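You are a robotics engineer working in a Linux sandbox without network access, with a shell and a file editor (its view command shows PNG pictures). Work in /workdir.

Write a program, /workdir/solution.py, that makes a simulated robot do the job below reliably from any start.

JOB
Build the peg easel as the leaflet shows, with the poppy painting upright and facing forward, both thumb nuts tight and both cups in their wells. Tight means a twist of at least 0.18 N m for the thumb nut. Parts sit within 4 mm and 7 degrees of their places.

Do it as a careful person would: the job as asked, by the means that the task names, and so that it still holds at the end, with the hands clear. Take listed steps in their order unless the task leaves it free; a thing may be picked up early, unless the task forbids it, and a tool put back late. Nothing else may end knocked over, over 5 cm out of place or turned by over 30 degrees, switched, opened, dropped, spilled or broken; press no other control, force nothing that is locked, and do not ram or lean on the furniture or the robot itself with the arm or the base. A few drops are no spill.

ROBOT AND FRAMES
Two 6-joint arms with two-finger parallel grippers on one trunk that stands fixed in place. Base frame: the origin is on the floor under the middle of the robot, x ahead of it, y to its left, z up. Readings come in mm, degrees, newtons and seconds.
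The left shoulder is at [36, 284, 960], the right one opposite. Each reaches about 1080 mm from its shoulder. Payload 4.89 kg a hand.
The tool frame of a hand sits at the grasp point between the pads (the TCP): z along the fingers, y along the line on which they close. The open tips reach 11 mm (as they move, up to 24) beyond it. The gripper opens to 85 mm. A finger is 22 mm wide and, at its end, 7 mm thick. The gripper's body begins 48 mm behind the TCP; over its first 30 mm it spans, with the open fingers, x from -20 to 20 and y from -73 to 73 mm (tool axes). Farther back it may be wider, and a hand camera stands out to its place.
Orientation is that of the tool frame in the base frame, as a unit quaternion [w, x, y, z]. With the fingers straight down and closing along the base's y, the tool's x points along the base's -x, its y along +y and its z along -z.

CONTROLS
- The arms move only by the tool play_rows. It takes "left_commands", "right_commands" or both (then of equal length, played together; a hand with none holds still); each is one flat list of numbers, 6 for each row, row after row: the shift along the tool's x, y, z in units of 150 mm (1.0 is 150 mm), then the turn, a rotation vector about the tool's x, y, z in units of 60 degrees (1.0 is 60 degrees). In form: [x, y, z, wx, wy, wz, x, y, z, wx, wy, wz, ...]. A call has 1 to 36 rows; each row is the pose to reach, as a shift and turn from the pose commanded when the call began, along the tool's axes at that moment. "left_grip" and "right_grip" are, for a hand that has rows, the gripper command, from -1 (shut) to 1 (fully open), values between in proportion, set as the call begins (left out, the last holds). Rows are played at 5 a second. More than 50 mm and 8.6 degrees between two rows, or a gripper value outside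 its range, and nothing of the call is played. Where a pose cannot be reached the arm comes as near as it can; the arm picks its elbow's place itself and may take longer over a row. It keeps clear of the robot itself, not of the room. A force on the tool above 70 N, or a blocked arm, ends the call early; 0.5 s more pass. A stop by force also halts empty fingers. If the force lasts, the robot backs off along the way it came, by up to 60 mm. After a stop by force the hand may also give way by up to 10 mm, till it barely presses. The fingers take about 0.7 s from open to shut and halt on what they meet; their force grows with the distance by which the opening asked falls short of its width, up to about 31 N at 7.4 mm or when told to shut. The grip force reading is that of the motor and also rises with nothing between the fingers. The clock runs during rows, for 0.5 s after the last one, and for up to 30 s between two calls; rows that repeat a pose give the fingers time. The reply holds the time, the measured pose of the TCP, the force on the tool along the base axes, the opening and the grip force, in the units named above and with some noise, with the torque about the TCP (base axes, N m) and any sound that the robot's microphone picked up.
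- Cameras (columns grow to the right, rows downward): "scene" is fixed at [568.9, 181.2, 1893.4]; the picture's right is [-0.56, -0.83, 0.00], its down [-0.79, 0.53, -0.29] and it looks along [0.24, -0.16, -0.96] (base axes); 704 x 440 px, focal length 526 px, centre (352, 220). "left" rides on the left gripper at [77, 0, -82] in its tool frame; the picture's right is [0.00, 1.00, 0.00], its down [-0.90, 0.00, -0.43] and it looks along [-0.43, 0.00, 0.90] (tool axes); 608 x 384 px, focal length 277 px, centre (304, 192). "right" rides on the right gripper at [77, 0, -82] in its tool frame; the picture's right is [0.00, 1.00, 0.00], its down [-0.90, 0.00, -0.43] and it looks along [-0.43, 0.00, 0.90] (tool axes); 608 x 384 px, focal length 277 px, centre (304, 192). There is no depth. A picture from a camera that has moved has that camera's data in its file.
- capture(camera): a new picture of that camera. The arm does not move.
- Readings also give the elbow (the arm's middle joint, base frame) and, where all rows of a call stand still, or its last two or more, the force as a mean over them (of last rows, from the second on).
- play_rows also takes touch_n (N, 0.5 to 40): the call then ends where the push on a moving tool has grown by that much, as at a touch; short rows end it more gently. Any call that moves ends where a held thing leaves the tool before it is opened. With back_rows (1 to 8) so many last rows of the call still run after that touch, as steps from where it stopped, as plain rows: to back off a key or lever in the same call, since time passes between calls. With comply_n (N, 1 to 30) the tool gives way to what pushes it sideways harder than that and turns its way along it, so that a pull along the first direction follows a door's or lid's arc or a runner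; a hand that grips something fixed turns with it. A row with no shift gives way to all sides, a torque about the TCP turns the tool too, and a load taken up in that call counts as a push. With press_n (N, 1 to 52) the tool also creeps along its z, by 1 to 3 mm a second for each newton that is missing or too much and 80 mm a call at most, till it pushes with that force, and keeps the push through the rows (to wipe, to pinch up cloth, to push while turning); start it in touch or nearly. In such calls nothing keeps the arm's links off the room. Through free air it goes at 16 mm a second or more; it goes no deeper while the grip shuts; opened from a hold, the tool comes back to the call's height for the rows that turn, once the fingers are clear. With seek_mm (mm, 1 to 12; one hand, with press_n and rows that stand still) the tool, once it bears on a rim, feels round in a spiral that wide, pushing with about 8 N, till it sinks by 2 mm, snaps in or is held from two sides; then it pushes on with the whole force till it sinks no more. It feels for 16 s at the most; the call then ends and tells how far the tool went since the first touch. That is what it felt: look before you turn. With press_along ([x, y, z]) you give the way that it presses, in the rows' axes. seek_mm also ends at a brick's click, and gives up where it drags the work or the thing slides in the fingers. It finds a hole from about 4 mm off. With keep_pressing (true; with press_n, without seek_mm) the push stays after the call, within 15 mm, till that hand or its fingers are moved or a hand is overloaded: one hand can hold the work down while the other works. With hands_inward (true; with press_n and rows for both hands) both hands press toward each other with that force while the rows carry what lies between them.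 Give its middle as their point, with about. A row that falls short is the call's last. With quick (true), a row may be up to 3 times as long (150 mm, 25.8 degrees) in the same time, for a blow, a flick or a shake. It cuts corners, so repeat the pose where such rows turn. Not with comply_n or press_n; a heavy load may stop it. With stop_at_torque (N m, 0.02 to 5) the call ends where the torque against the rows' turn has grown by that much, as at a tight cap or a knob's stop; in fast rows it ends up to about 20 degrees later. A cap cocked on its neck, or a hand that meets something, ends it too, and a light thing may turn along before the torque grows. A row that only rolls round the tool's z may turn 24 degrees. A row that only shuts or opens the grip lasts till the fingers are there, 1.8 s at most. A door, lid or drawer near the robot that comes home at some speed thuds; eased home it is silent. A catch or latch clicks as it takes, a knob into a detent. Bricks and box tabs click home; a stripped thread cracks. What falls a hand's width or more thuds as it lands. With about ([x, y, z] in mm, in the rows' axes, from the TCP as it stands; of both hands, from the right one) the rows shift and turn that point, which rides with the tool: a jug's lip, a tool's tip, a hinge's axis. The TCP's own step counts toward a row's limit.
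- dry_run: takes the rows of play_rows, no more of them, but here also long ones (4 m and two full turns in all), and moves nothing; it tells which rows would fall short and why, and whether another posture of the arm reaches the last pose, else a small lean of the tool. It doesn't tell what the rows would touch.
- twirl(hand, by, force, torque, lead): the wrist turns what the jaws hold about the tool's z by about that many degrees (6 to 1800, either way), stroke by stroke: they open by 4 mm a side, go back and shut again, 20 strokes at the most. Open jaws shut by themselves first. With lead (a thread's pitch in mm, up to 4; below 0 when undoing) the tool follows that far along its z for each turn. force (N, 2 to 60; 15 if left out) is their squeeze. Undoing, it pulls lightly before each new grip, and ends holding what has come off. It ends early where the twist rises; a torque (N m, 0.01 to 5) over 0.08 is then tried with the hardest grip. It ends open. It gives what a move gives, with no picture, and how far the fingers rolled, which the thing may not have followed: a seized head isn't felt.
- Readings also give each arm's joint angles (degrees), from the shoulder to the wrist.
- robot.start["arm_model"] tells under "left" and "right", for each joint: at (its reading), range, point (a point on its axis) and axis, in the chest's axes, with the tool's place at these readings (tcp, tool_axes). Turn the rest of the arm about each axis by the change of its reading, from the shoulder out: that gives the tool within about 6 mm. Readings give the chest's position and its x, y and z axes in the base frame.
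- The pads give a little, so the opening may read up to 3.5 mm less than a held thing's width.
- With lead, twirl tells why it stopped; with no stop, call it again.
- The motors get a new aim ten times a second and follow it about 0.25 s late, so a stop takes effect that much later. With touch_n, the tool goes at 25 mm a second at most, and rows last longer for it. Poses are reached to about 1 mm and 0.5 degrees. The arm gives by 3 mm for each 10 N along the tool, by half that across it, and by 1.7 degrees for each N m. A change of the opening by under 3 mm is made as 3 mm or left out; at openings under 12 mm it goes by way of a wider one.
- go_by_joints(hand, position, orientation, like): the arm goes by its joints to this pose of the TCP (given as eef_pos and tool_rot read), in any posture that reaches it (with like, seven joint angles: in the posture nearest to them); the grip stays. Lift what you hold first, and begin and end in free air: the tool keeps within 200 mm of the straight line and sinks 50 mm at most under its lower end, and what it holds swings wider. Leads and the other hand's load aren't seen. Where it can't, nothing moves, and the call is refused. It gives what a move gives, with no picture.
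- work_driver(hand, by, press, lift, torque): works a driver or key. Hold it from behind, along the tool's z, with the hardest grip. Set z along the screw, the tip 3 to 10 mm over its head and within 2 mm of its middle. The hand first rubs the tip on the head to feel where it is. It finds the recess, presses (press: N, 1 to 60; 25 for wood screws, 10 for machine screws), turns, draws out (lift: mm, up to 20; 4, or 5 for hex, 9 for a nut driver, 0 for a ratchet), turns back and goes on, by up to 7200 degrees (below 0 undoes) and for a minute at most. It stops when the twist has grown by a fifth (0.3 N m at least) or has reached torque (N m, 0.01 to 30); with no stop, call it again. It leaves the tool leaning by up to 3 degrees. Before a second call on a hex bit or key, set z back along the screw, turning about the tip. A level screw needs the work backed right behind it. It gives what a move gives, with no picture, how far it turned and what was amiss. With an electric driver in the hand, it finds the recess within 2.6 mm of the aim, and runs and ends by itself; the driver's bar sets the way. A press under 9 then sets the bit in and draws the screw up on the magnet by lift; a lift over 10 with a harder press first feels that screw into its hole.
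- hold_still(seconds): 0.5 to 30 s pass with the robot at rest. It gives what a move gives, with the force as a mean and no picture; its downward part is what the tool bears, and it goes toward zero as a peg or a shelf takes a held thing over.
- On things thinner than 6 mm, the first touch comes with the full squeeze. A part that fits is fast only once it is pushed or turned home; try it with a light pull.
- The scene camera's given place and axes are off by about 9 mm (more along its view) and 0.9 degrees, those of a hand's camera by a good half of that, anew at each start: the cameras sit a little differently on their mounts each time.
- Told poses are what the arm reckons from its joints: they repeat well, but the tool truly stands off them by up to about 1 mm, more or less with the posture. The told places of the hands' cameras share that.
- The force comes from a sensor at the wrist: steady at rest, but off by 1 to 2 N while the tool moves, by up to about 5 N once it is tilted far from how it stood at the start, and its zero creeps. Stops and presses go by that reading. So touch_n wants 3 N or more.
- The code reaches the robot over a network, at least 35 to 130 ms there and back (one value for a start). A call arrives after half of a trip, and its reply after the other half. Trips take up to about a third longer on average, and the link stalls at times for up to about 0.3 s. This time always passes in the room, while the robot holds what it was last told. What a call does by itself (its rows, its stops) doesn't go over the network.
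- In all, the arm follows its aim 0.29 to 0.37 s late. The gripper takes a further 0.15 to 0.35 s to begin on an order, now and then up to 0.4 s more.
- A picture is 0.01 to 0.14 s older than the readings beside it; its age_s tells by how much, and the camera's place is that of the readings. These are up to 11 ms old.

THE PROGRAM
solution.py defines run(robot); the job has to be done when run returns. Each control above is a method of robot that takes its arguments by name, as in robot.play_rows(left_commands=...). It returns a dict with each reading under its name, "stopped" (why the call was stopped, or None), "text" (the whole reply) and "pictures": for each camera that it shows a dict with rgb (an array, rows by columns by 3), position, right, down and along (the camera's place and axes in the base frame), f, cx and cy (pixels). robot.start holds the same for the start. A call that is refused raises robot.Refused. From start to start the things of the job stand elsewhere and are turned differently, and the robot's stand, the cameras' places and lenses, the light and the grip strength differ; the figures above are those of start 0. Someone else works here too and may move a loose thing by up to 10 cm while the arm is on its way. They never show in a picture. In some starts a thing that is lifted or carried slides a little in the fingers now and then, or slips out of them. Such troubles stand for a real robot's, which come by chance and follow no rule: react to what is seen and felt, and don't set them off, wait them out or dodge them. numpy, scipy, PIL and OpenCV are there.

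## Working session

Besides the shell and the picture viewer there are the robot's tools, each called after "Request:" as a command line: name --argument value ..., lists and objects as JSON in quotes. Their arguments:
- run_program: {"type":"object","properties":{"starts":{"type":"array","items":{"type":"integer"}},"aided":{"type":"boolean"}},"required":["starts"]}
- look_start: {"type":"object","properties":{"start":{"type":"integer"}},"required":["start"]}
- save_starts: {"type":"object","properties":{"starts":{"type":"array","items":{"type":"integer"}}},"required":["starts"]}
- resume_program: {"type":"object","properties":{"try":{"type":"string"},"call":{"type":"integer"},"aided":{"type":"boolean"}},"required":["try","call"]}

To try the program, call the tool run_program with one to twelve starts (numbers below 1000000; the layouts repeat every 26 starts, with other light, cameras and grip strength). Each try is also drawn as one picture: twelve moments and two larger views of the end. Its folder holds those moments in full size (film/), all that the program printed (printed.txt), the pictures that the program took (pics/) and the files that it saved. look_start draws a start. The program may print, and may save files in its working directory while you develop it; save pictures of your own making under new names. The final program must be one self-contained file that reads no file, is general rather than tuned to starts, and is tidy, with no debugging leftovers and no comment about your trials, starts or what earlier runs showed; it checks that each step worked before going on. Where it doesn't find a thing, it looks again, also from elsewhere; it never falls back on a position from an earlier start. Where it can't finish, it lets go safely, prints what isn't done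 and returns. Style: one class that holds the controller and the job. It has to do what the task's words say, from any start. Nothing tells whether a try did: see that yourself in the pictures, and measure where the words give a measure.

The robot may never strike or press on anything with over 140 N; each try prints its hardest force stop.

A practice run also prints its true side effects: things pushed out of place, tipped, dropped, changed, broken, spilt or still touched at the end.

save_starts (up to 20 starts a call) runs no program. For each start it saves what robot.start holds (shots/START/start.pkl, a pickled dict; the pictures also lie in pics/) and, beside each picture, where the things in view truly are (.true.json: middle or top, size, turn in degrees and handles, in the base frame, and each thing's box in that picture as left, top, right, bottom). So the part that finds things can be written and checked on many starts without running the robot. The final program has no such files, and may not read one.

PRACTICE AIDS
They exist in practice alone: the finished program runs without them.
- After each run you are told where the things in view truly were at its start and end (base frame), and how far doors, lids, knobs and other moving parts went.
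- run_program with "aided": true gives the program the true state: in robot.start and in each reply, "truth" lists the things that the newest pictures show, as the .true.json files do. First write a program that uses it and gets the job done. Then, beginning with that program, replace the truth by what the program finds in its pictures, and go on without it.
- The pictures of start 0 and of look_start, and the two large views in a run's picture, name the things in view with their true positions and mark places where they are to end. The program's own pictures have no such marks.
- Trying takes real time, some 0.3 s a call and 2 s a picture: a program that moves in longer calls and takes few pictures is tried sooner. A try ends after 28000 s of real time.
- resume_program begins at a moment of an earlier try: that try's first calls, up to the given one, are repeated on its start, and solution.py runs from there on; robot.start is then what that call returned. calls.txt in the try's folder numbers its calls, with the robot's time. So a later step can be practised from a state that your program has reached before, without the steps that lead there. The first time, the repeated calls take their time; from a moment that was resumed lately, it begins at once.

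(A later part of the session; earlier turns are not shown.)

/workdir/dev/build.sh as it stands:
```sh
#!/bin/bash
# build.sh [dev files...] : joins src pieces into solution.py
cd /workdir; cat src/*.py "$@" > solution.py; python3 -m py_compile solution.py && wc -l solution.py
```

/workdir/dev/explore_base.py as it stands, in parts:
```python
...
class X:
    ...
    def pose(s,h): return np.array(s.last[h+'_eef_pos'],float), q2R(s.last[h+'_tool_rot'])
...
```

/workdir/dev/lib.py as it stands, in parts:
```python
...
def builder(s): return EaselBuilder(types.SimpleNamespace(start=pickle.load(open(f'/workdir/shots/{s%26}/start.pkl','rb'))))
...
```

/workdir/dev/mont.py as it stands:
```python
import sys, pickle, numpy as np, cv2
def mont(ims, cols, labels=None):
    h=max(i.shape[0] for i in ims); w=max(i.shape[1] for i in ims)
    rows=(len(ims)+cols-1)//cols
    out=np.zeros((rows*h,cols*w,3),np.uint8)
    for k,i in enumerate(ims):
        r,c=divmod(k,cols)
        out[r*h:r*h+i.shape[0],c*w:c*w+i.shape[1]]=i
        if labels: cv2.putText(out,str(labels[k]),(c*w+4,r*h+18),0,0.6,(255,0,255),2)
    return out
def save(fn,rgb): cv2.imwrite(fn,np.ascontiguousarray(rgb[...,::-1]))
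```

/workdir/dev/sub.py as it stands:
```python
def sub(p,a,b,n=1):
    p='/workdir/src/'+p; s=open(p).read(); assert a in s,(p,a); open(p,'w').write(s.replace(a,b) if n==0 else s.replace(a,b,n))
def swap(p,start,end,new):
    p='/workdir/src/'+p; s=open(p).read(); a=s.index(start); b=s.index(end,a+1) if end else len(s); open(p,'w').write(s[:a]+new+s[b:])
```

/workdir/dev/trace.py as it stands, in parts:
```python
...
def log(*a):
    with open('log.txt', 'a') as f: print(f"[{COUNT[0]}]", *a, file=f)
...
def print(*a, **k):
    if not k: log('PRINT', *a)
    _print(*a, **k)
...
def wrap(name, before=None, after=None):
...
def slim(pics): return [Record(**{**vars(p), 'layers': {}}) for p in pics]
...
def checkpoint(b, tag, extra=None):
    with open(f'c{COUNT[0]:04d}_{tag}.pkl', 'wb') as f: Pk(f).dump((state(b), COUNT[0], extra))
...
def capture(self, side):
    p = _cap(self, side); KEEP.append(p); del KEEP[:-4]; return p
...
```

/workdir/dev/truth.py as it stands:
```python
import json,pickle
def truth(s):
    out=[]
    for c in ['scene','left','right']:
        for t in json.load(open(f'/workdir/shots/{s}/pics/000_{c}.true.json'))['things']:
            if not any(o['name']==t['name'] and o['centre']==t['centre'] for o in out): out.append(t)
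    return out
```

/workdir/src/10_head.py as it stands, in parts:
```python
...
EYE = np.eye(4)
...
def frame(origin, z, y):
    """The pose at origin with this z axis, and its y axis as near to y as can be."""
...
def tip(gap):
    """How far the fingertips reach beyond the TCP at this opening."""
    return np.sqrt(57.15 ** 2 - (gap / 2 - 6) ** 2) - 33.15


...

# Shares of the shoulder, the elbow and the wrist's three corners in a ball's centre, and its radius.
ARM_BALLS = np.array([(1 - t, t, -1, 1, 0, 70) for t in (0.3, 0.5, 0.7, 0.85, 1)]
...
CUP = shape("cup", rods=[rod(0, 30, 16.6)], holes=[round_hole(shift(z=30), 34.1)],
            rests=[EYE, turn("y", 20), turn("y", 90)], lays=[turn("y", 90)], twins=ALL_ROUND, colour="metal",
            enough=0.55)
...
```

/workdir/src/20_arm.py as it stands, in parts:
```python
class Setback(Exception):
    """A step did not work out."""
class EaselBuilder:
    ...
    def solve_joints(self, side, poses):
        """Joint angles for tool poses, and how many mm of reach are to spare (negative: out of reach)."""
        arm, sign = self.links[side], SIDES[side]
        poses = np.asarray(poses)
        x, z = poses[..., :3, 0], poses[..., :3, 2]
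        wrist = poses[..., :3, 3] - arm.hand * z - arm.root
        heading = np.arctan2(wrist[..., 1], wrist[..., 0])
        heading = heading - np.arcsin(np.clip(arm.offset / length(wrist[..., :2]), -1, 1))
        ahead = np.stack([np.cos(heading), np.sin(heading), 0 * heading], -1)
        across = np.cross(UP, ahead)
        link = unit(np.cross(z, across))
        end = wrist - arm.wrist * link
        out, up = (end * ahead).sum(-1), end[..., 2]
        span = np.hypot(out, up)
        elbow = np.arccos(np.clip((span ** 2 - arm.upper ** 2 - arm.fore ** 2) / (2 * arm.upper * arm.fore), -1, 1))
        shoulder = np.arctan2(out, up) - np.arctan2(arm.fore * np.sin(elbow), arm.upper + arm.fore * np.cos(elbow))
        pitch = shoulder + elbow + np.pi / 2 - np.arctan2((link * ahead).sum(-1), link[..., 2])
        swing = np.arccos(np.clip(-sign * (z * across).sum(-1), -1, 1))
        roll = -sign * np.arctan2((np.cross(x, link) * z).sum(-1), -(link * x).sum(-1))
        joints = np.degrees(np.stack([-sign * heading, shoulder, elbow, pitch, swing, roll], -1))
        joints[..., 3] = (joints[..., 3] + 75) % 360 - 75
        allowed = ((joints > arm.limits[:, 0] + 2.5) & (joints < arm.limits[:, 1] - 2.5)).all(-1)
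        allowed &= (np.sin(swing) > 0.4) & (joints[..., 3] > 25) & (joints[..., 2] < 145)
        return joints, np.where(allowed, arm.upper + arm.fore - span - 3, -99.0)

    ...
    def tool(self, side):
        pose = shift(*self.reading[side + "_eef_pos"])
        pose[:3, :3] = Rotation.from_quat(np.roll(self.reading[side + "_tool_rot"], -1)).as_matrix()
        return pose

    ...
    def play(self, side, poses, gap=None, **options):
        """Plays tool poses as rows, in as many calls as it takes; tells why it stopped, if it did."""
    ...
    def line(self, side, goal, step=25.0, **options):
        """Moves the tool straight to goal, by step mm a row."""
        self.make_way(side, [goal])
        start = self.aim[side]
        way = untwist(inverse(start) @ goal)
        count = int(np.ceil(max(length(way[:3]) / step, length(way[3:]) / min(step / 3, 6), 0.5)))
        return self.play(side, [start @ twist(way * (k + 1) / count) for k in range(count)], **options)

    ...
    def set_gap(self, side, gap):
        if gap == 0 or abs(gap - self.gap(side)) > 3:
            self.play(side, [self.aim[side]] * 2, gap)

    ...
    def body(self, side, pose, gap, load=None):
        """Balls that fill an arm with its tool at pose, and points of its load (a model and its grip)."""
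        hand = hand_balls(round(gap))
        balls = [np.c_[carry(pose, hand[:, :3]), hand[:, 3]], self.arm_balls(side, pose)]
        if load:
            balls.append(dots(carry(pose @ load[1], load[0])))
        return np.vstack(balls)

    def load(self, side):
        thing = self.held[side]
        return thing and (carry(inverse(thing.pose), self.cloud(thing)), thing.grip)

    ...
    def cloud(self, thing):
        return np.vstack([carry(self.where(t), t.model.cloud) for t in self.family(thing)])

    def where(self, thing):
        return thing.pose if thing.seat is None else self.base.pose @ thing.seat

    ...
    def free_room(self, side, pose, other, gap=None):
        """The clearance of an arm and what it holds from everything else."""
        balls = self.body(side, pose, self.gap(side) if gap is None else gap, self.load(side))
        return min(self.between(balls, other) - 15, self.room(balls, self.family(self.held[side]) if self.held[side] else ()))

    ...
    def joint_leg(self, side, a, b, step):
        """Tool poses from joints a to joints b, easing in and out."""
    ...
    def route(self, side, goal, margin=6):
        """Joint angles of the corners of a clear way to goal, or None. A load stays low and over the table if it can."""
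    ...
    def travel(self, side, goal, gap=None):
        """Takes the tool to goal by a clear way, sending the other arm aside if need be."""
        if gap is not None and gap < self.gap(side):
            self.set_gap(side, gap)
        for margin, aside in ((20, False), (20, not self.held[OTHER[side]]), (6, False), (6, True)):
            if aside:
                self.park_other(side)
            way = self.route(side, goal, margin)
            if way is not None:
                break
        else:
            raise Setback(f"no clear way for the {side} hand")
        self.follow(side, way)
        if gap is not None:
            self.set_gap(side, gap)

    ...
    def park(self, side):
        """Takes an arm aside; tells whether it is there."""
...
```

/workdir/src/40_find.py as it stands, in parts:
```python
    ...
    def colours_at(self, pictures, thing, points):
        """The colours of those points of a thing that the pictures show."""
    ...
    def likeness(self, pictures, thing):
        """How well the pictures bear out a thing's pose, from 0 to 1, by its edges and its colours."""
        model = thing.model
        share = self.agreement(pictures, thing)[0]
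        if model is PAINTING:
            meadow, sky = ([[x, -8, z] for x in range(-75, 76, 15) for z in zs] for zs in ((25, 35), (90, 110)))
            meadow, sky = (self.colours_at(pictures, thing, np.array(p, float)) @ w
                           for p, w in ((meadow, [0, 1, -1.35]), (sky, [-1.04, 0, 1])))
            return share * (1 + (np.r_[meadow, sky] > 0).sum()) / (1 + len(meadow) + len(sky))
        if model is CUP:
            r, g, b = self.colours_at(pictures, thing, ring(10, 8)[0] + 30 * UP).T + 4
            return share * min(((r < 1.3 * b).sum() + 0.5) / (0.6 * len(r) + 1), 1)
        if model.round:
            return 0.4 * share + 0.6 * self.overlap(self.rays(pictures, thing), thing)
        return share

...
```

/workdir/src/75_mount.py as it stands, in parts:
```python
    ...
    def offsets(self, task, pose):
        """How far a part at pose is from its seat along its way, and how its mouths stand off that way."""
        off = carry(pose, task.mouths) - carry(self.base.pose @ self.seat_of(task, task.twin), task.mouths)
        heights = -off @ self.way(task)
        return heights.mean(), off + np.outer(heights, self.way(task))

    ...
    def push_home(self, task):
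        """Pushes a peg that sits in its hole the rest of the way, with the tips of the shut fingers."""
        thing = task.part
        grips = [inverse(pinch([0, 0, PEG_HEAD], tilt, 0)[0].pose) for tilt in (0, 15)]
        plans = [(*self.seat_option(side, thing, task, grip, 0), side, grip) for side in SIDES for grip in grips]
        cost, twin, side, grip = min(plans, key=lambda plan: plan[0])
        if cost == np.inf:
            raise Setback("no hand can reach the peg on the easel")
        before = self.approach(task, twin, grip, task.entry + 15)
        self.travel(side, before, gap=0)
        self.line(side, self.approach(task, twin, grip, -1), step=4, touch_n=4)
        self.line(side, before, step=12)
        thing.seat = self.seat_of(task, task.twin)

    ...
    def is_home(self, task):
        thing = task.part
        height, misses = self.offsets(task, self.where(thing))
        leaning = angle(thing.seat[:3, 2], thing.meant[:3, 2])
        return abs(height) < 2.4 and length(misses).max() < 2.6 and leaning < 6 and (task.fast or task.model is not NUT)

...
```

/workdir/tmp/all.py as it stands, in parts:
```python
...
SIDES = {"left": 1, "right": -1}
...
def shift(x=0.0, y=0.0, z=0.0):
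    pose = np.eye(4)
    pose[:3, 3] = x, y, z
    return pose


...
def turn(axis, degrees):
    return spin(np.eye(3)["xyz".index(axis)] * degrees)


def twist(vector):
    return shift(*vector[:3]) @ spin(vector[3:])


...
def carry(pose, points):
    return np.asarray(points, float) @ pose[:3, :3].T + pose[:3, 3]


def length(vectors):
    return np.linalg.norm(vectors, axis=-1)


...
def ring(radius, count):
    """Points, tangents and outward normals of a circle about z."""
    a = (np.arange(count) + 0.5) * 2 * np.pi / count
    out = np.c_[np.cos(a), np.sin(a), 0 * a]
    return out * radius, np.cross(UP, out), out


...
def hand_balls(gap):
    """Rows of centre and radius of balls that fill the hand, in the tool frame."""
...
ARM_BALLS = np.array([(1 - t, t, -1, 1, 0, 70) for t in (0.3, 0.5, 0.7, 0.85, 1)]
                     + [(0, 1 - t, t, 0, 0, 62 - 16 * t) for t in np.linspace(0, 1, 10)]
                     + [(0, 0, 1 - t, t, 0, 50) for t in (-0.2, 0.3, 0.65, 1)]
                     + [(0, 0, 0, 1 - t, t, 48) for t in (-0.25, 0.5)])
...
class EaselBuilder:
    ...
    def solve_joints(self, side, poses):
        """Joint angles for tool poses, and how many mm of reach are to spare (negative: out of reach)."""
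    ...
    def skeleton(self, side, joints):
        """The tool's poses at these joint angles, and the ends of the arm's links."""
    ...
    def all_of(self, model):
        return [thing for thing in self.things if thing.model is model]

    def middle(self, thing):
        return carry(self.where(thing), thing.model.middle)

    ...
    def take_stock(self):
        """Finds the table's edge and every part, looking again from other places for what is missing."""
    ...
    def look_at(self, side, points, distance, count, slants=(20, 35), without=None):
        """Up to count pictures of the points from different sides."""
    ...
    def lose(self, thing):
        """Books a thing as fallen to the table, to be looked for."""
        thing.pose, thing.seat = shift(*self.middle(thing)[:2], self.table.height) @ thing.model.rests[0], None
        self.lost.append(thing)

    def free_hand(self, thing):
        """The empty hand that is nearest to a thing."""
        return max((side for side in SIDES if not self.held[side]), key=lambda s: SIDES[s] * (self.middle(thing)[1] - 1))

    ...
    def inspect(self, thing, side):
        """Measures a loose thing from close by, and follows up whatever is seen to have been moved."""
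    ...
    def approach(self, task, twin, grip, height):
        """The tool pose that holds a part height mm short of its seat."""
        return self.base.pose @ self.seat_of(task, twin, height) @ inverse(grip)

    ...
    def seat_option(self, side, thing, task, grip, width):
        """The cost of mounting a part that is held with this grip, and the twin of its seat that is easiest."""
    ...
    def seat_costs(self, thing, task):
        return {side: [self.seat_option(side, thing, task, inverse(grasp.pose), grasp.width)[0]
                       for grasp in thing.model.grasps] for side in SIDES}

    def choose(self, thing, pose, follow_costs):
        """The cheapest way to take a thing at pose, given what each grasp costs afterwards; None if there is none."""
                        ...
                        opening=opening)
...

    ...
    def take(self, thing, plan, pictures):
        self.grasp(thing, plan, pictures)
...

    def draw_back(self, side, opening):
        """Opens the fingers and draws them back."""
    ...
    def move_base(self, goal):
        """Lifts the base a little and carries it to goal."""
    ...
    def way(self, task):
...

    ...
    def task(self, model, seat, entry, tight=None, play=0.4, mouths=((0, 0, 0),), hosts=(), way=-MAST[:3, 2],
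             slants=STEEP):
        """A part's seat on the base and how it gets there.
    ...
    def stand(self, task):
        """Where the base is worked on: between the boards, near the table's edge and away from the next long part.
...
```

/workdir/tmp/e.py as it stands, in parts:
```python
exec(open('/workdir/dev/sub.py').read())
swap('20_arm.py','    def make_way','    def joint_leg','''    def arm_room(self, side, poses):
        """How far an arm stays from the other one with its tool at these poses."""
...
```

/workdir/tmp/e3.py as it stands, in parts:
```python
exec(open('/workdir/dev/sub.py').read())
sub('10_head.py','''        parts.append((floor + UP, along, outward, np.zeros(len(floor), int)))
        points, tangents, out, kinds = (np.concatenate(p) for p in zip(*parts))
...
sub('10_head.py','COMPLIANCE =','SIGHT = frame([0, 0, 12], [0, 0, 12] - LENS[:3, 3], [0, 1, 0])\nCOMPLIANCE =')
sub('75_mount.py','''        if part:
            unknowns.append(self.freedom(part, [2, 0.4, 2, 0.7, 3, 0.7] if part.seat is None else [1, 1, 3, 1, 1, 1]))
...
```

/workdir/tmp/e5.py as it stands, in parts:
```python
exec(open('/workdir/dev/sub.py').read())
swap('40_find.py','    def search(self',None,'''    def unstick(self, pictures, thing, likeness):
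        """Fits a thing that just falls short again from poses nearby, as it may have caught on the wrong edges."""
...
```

```bash
cd /workdir; cat > tmp/ed1.py <<'EOF'
exec(open('dev/sub.py').read())
swap('40_find.py', '''            meadow, sky = ([[x, -8, z]''', '''        if model is CUP:
            r, g, b''', '''            front, back = (self.colours_at(pictures, thing, np.array(list(product(range(-75, 76, 15), [y], (22, 32)))))
                           @ [0, 1, -1.35] > 0 for y in (-8, 8))
            return share * (0.5 + front.sum() + (~back).sum()) / (1 + len(front) + len(back))
''')
sub('10_head.py', '''# Shares of the shoulder''', '''def span(gap):
    """Points in the space between the fingers, in the tool frame."""
    return np.array([(0, y * gap, tip(gap) - d) for y in (-0.3, -0.1, 0.1, 0.3) for d in (6, 22, 38)])


# Shares of the shoulder''')
sub('20_arm.py', '''        """The clearance of an arm and what it holds from everything else."""
        balls = self.body(side, pose, self.gap(side) if gap is None else gap, self.load(side))
''', '''        """The clearance from everything else of an arm and what it holds, or the space between its empty fingers."""
        gap = self.gap(side) if gap is None else gap
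        balls = self.body(side, pose, gap, self.load(side) or (span(gap), EYE))
''')
sub('20_arm.py', '''        if gap is not None and gap < self.gap(side):
            self.set_gap(side, gap)
''', '''        if gap is not None and gap < self.gap(side):
            self.set_gap(side, gap)
            if self.gap(side) > gap + 5:
                self.draw_back(side, 85)
                raise Setback("something stands between the fingers")
''')
sub('75_mount.py', '''        """Pushes a peg that sits in its hole the rest of the way, with the tips of the shut fingers."""
        thing = task.part
''', '''        """Taps a peg that sits in its hole the rest of the way with the shut fingers; one long push would wedge it."""
        thing = task.part
        height = self.offsets(task, self.where(thing))[0]
''')
sub('75_mount.py', '''        self.line(side, self.approach(task, twin, grip, -1), step=4, touch_n=4)
''', '''        if not self.line(side, self.approach(task, twin, grip, height + 3), step=5, touch_n=4):
            self.play(side, [self.approach(task, twin, grip, h + back)
                             for h in np.arange(height - 2, -3.5, -2) for back in (0, 0, 0, 4, 4, 4)])
''')
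sub('75_mount.py', '''return abs(height) < 2.4 and''', '''return -4 < height < 2.4 and''')
EOF
cat dev/sub.py; python3 tmp/ed1.py; awk -F'[][]' '$2>=285 && $2<=297' runs/027_start7/log.txt | cut -c1-220; awk -F'[][]' '$2>=725 && $2<=750' runs/027_start1/log.txt | grep -v pegs| cut -c1-220; awk -F'[][]' '$2>=509 && $2<=530' runs/027_start3/log.txt | grep -v pegs| cut -c1-220; head -3 runs/027_start8/log.txt | cut -c1-200
```

```text
def sub(p,a,b,n=1):
    p='/workdir/src/'+p; s=open(p).read(); assert a in s,(p,a); open(p,'w').write(s.replace(a,b) if n==0 else s.replace(a,b,n))
def swap(p,start,end,new):
    p='/workdir/src/'+p; s=open(p).read(); a=s.index(start); b=s.index(end,a+1) if end else len(s); open(p,'w').write(s[:a]+new+s[b:])
[287]   fit base [ 0.07  0.67 -0.27 -0.14 -0.03 -0.15] part [-0.04  0.36  0.32 -0.06 -2.19 -0.6 ] like [0.92 0.93 0.8  0.76] tops [ 0.5  0.7 -0. ] [ 0.8  0.2 -0. ]
[287] EXAMINED peg like 0.82 height 0.5 miss [1.3] lean 2.7 HOME
[287]     TRUE easel peg [801.0, 115.0, 815.0] -88.0 81 on mast [-60.7  -5.2  55.6]
[287]     TRUE easel peg [800.0, -6.0, 816.0] -69.0 81 on mast [60.3 -5.2 56.7]
[287] === move base
[288] SETBACK in play : the left hand fell short of its goal
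[288] PRINT Setback: the left hand fell short of its goal.
[297] inspect left base [786.46  54.38 769.41] yaw -90.7 tilt 0.1 like 0.93 2
[297] === move base
[725]   fit base [ 0.    0.   -0.3   0.02 -0.05 -0.53] part [-0.22 -0.06  0.89  0.97  0.73 -0.19] like [0.94 0.87 0.87 0.86] tops [-0.1 -0.1 -0. ] [ 0.5 -0.1  0. ]
[725] EXAMINED nut like 0.89 height 0.9 miss [0.6] lean 2.4 HOME
[725]     TRUE thumb nut [652.0, -162.0, 1017.0] -145.0 12 on mast [-58.5   0.3 263. ]
[725]     TRUE thumb nut [782.0, 289.0, 747.0] 50.0 0 on mast [411.1  52.4  -1.6]
[725] === install nut t 1456.6 real 1963
[732] FIND AGAIN cup [653.61 152.2  759.17] yaw -6.6 tilt 23.0
[739]   found cup [652.93 151.2  759.22] yaw 161.1 tilt 22.4
[746] inspect left nut [782.16 288.11 747.44] yaw -23.2 tilt 2.3 like 0.84 3
[746] grasp left nut cost 2.9 open 40 tip [0. 0. 3.] z [ 0.  0. -1.] x [-1.  0. -0.] 
[509]   fit base [-1.01  1.02  0.17  0.08 -0.02 -0.03] part [-0.2   0.18 -0.46 -0.39 -0.15  0.32] like [0.84 0.83 0.88 0.89] tops [-0.7 -0.2 -0.2] [-0.3 -0.2  0.1]
[509] EXAMINED holder like 0.9 height -0.5 miss [0.2 0.8] lean 0.4 HOME
[509]     TRUE top canvas holder [687.0, -9.0, 973.0] 86.0 12 on mast [  1.7 -11.4 215.4]
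[509] === install rail t 955.0 real 1143
[515] FIND AGAIN rail [867.51 269.29 752.1 ] yaw 12.4 tilt 1.1
[521]   found rail [828.1  219.51 754.44] yaw 11.1 tilt 1.0
[526] inspect left rail [827.91 220.56 753.87] yaw 11.1 tilt 2.1 like 0.96 2
[526] grasp left rail cost 1.4 open 38 tip [0.  0.  2.5] z [ 0.  0. -1.] x [1. 0. 0.] 
[0] survey; known []
[30] survey; known ['base', 'parts board', 'parts board', 'ledge', 'holder', 'painting', 'upright', 'upright', 'rail', 'cup', 'cup', 'nut', 'nut', 'peg', 'peg']
[57] stock namespace(height=740.0, near=np.float64(609.8734370071409), far=np.float64(969.8734370071409)) [array([-6.27,  1.53, -4.63, -0.17,  0.38, -0.08]), array([ 0.92, -1.86,  7.93,  0.08, -0.25, 
```

```bash
cd /workdir; awk -F'[][]' '$2>=763 && $2<=812' runs/027_start7/log.txt | grep -v pegs| cut -c1-200; ls runs/027_start7/o07[6-9]* runs/027_start7/o080*
```

```text
[763]   fit base [ 0.15  0.07 -0.22 -0.2   0.06 -0.17] part [-0.31  0.38  0.19  0.3  -0.47  0.  ] like [0.83 0.86 0.83 0.81] tops [ 0.   3.1 -0. ] [ 0. -0.  0.]
[763] EXAMINED cup like 0.87 height 0.2 miss [0.5] lean 0.8 HOME
[763]     TRUE dipper cup [864.0, 56.0, 775.0] 127.0 0 on mast [-45.4 -85.6  -2.8]
[763]     TRUE dipper cup [794.0, -187.0, 761.0] -126.0 0 on mast [-275.6   19.6    6.3]
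[763] === install cup t 1541.7 real 2166
[780] inspect left cup [ 795.06 -186.84  760.98] yaw -123.2 tilt 0.6 like 0.88 3
[780] grasp left cup cost 5.8 open 48 tip [-4.59  0.   18.59] z [-0.57  0.   -0.82] x [ 0.82  0.   -0.57] 
[789]     l  {'touch_n': 6} pos [ 786.4 -189.3  783.2] F [ 1.  -1.   1.3] T [0.04 0.18 0.12] gap 48.4  
[790]     l  {'left_grip': -1.0} pos [ 786.3 -189.6  783.1] F [ 1.1 -0.9  1.1] T [0.05 0.21 0.12] gap 34.8  
[792]   grip like 0.31 change [-1.36 -0.14 -1.23  0.09 -0.16 -0.04]
[796]   grip like 0.33 change [ 0.08 -0.07  0.1   0.08 -2.27 -0.04]
[799]   fit base [ 0.    0.02 -0.01  0.01 -0.01 -0.  ] part [-0.06  0.05 -0.06  0.07  0.46 -0.05] like [0.82 0.8  0.37 0.24] tops [0. 0. 0.] [ 0.8  0.3 -0. ]
[805]   fit base [ 0.    0.02 -0.02 -0.   -0.01 -0.01] part [ 0.07  0.09  0.04  0.01  0.54 -0.02] like [0.79 0.83 0.8  0.32 0.29 0.26] tops [ 0.9 -0.3 -0. ] [ 0.3  0.1 -0. ]
[809]   fit base [ 0.27  0.02  0.08  0.   -0.01 -0.02] part [-0.01 -0.05 -0.02 -0.1  -0.14  0.07] like [0.79 0.83 0.8  0.34 0.26 0.25] tops [ 1.1 -0.3 -0. ] [ 0.4  0.1 -0. ]
[809]   aligned [-0.43  0.28 -0.49 -0.04  0.26 -0.17]
[811]     l  {'touch_n': 4} pos [852.6 153.6 802.3] F [ 0.6 -0.2  3.8] T [ 0.18  0.03 -0.06] gap 34.8 stopped in row 7 (left hand): TOUCH 
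runs/027_start7/o0763_examine.jpg
runs/027_start7/o0763_fit.jpg
runs/027_start7/o0780_inspect_cup.jpg
runs/027_start7/o0792_grip.jpg
runs/027_start7/o0796_grip.jpg
runs/027_start7/o0799_fit.jpg
runs/027_start7/o0805_fit.jpg
runs/027_start7/o0809_fit.jpg
```

```bash
cd /workdir; python3 -c "
import cv2,numpy as np
a=cv2.imread('runs/027_start7/o0792_grip.jpg')[300:768,300:900]; b=cv2.imread('runs/027_start7/o0809_fit.jpg'); print(b.shape)
cv2.imwrite('tmp/a.png',np.hstack([a,b[150:618,1216+300:1216+900]]))"; awk -F'[][]' '$2>=809 && $2<=868' runs/027_start7/log.txt | grep -E "touch|entered" | cut -c1-120 | awk '{print $1,$6,$7,$8,$9}' | tr '\n' ';'
export OMP_NUM_THREADS=1 OPENBLAS_NUM_THREADS=1; cat > tmp/p3.py <<'EOF'
exec(open('/workdir/dev/lib.py').read())
b,_=load('runs/027_start7/c0287_move.pkl')
for s in SIDES: print(s,b.aim[s][:3,3],b.aim[s][:3,2],b.solve_joints(s,b.aim[s]))
class X(Exception): pass
def call(c,**k):
    rows=np.reshape(k['left_commands'],(-1,6))*[150,150,150,60,60,60]; P=[b.aim['left']@twist(r) for r in rows]; j,sp=b.solve_joints('left',P)
    for p,a,c in zip(P,j,sp): print(p[:3,3].round(),a.round(),c.round())
    raise X
b.call=call
try: b.move_base(b.stand(b.tasks[4]))
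except X: pass
b,_=load('runs/027_start7/c0288_recover.pkl'); print(b.reading['text'][:1500])
EOF
python3 tmp/p3.py
```

```text
(768, 3648, 3)
[811] [852.6 153.6 802.3] F;[813] [854. 155.2 806.6] F;[815] [853.3 153.1 802.3] F;[817] [852.8 155.6 806.5] F;[819] [854.5 153.6 806.1] F;[821] [852.3 154.3 806. ];[823] [853.7 154.6 806.4] F;[825] [854.2 153.4 806. ];[827] [852.3 155.2 806. ];[829] [854.5 154.1 806.3] F;[831] [852.6 152.7 801.9] F;[833] [853.1 156.2 806.4] F;[835] [854.2 153.6 806.1] F;[837] [852.6 153.2 802. ];[839] [854.6 156.4 807. ];[841] [853. 152.2 797.9] F;[841]    ;[842] [853. 152.4 797.6] F;left [744.7  48.2 871. ] [ 0.48  0.62 -0.62] (array([  32.58,   51.55,   71.74,  129.9 ,  141.51, -137.72]), array(151.67))
right [820.5 -71.6 911.6] [-0.23  0.84 -0.48] (array([  0.7 ,  56.7 ,  51.61,  83.73,  32.1 , -47.76]), array(78.32))
[741.  43. 870.] [  33.   52.   72.  131.  142. -136.] 153.0
[733.  33. 868.] [  34.   52.   73.  132.  143. -133.] 156.0
[722.  20. 866.] [  36.   52.   74.  134.  144. -128.] 161.0
[710.   6. 863.] [  37.   52.   75.  136.  145. -123.] 165.0
[698.  -7. 861.] [  39.   52.   76.  138.  146. -118.] 170.0
[685. -19. 859.] [  40.   52.   77.  139.  147. -113.] 175.0
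[671. -31. 857.] [  42.   53.   78.  141.  149. -108.] 179.0
[662. -39. 856.] [  43.   53.   79.  143.  149. -105.] 183.0
[657. -43. 855.] [  44.   53.   79.  143.  150. -103.] 184.0
t: 569.6
left_eef_pos: [700.8, -3.0, 861.7]
left_tool_rot: [-0.248, 0.856, 0.206, 0.403]
left_force: [1.5, -0.6, 0.8]
left_torque: [-0.02, 0.19, 0.16]
left_finger_gap: 84.8
left_gripper_force: 0.1
left_joint angles: [38.4, 52.1, 0.0, 76.0, 137.7, 145.9, -119.6]
left_elbow: [318.9, 206.0, 1221.1]
left hand out of reach, approached as far as the arm can: row 5 (row 5: the arm would meet the robot's body; short by 5.0 mm and 1.0 degrees)
right_eef_pos: [820.4, -71.6, 911.7]
right_tool_rot: [0.018, -0.257, 0.822, 0.508]
right_force: [0.0, 0.0, 1.2]
right_torque: [-0.11, -0.1, 0.03]
right_finger_gap: 85.2
right_gripper_force: 0.2
right_joint angles: [0.7, 56.7, 0.0, 51.5, 83.6, 32.1, -47.9]
right_elbow: [415.1, -409.0, 1192.8]
left joints allow a turn about the tool's z of: [0.0, -160.0]
chest position: [-0.2, 0.0, 960.0]
chest axes: [[1.0, 0.0, 0.0001], [0.0, 1.0, 0.0], [-0.0001, 0.0, 1.0]]
```

View /workdir/tmp/a.png

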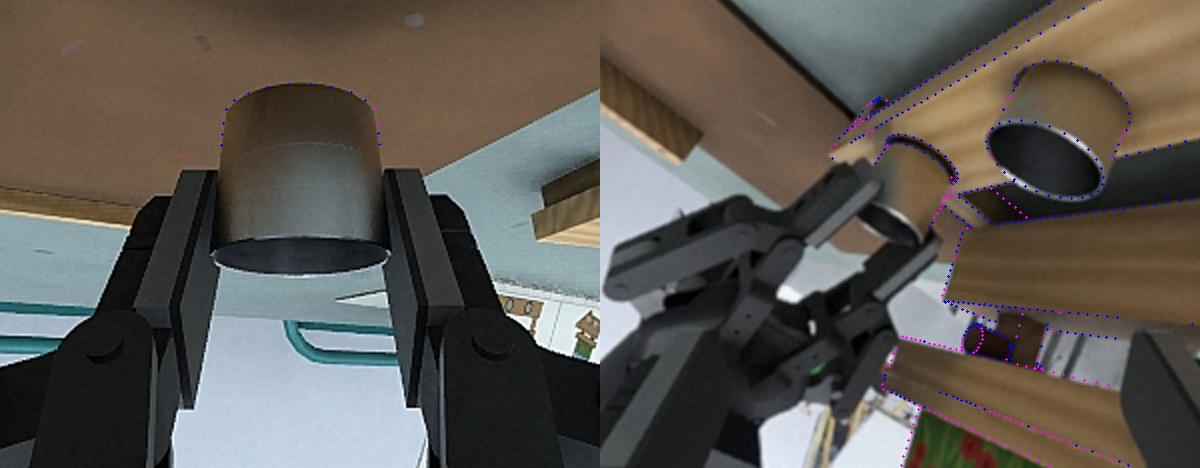

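```bash
cd /workdir; export OMP_NUM_THREADS=1 OPENBLAS_NUM_THREADS=1; cat > tmp/p3.py <<'EOF'
exec(open('/workdir/dev/lib.py').read())
b=builder(7); print(b.links['left'])
def selfd(side,j):
    T,E=b.skeleton(side,np.array(j,float)); H=hand_balls(85); C=carry(T,H[:,:3]); A=ARM_BALLS[:,:5]@E
    d=length(C[:,None]-A[None,:16])-H[:,3:]-ARM_BALLS[None,:16,5]; i,k=np.unravel_index(np.argmin(d),d.shape); return round(d.min()),H[i].round(),k
print(selfd('left',[38.4,52.1,76,137.7,145.9,-119.6]))
for j in ([33,52,72,131,142,-136],[38,52,76,138,140,-120],[38,52,76,138,135,-120],[38,52,76,100,150,-120],[38,52,76,180,135,-120],[38,52,76,138,146,60]): print(j,selfd('left',j))
EOF
python3 tmp/p3.py; grep -rh "meet the robot" runs/0[12]*/log.txt | cut -c1-200 | head
```

```text
namespace(root=array([ 59.9, 420. , 960. ]), upper=np.float64(425.0122163662016), fore=np.float64(392.0218105205276), offset=np.float64(-133.97881999999996), wrist=np.float64(100.02341424475176), hand=np.float64(242.06008994818563), limits=array([[-170.,  170.],
       [ -95.,  112.],
       [   2.,  164.],
       [ -66.,  273.],
       [-170.,  170.],
       [-175.,  175.]]))
(20, array([  0., -56., -88.,  14.]), np.int64(15))
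[33, 52, 72, 131, 142, -136] (25, array([  0., -56., -88.,  14.]), np.int64(15))
[38, 52, 76, 138, 140, -120] (32, array([  0., -56., -88.,  14.]), np.int64(15))
[38, 52, 76, 138, 135, -120] (43, array([  0., -56., -88.,  14.]), np.int64(14))
[38, 52, 76, 100, 150, -120] (11, array([  0., -56., -88.,  14.]), np.int64(15))
[38, 52, 76, 180, 135, -120] (43, array([  0., -56., -88.,  14.]), np.int64(14))
[38, 52, 76, 138, 146, 60] (19, array([  0.,  56., -88.,  14.]), np.int64(15))
```

```bash
cd /workdir; cat > tmp/ed1.py <<'EOF'
exec(open('dev/sub.py').read())
sub('20_arm.py', '''(np.sin(swing) > 0.4) & (joints[..., 3] > 25) & (joints[..., 2] < 145)''', '''(joints[..., 2] < 145) & (joints[..., 3] > 25) & (joints[..., 4] > 24) & (joints[..., 4] < 140)''')
EOF
python3 tmp/ed1.py
cat > dev/drop.py <<'EOF'

# ======== practice: lets go of a carried part on purpose
RNG = np.random.default_rng(0)
def seed(b):
    global RNG
    RNG = np.random.default_rng(int(abs(np.sum(b.robot.start['pictures']['scene']['position']) * 1000)) + SALT)
SALT = 0
WANT = [lambda b, thing: False]
_follow = EaselBuilder.follow
def follow(self, side, way):
    thing = self.held[side]
    if not (thing and WANT[0](self, thing)): return _follow(self, side, way)
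    rows = [p for a, b in zip(way, way[1:]) for p in self.joint_leg(side, a, b, 28)]
    k = int(RNG.integers(1, max(len(rows) - 2, 2)))
    self.play(side, rows[:k]); log('DROP', thing.model.name, 'at', self.middle(thing), 'row', k, 'of', len(rows))
    self.play(side, rows[k:k + 6], min(self.gap(side) + 14, 85)); self.set_gap(side, 0)
    raise Setback('dropped on purpose')
EaselBuilder.follow = follow
TRUE_NAME = {'base': 'easel base', 'upright': 'easel upright', 'ledge': 'canvas ledge', 'holder': 'top canvas holder', 'rail': 'head rail', 'painting': 'poppy field painting', 'peg': 'easel peg', 'nut': 'thumb nut', 'cup': 'dipper cup'}
SEEN = []
wrap('capture', after=lambda b, r, s: SEEN.append((r, b.reading.get('truth', []))) or SEEN.__delitem__(slice(0, -40)))
def true_of(b, thing, since=0):
    others = [b.middle(t) for t in b.all_of(thing.model) if t is not thing]
    for p, T in SEEN[since:][::-1]:
        T = [t for t in T if t['name'] == TRUE_NAME[thing.model.name] and all(length(o - t['centre']) > 8 for o in others)]
        if T: return T[0]
EOF
cat > dev/t1.py <<'EOF'

def run(robot):
    b = EaselBuilder(robot); seed(b); b.take_stock()
    b.move_base(b.stand(b.tasks[4]))
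    order = [10, 11] + list(RNG.permutation([0, 2, 3, 4, 6, 7, 8, 9])) + [5]
    used = []
    for k in order:
        task = b.tasks[k]; thing = next(t for t in b.all_of(task.model) if not any(t is u for u in used)); used.append(thing)
        try:
            log('=== test', task.model.name)
            pictures = b.inspect(thing, b.free_hand(thing))
            plan = b.choose(thing, thing.pose, b.seat_costs(thing, task)) or b.choose(thing, thing.pose, {s: [0] * len(task.model.grasps) for s in SIDES})
            if not plan: log('no plan'); continue
            b.take(thing, plan, pictures); side = plan.side
            cost, twin = b.seat_option(side, thing, task, thing.grip, thing.width)
            goal = b.approach(task, twin, thing.grip, task.entry + 20) if cost < np.inf else shift(*b.base.pose[:3, 3] + [0, 0, 150] - b.aim[side][:3, 3]) @ b.aim[side]
            if task.model is CUP and RNG.random() < 0.8:
                for _ in range(30):
                    goal = shift(b.table.near + RNG.uniform(90, 200), b.aim[side][1, 3] + RNG.uniform(-100, 100) + SIDES[side] * 150 * (RNG.random() < .5), 740 + RNG.uniform(70, 170)) @ turn('z', RNG.uniform(0, 360)) @ turn('y', 180 + RNG.uniform(-75, 75))
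                    if b.route(side, goal) is not None: b.travel(side, goal); goal = shift(z=20) @ goal; break
            WANT[0] = lambda b, t: True
            try: b.travel(side, goal)
            except Setback: pass
            WANT[0] = lambda b, t: False
            b.lose(thing); b.lost.clear(); b.draw_back(side, 85); SEEN.clear()
            centre = np.r_[b.middle(thing)[:2], 750]; side = b.free_hand(thing)
            wide = b.look_at(side, centre + np.vstack([ring(70, 8)[0], ring(130, 8)[0]]), 330, 3, (10, 25), thing)
            t = true_of(b, thing)
            if t is None:
                for s in SIDES: b.park(s); b.capture(s)
                t = true_of(b, thing)
            log('LANDED', task.model.name, t and (t['centre'], t['yaw'], t['tilt']), 'from', centre)
            if t is None or t['centre'][2] < 700: b.things = [q for q in b.things if q is not thing]; continue
            before = thing.pose
            thing.pose = shift(*t['centre']) @ turn('z', t['yaw']) @ turn('x', t['tilt']) @ shift(*-thing.model.middle)
            close = b.look_at(b.free_hand(thing), carry(thing.pose, thing.model.cloud[::3]), 165 + 0.7 * thing.model.radius, 3, without=thing)
            rough, thing.pose = thing.pose, before
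            checkpoint(b, 'drop', (thing, slim(wide), slim(close), true_of(b, thing), k))
            thing.pose = rough
        except Setback as e:
            log('SKIP', e)
            for s in SIDES:
                b.aim[s] = b.tool(s)
                if b.held[s]: b.draw_back(s, 85)
EOF
dev/build.sh dev/trace.py dev/drop.py dev/t1.py
```

```text
2343 solution.py
```

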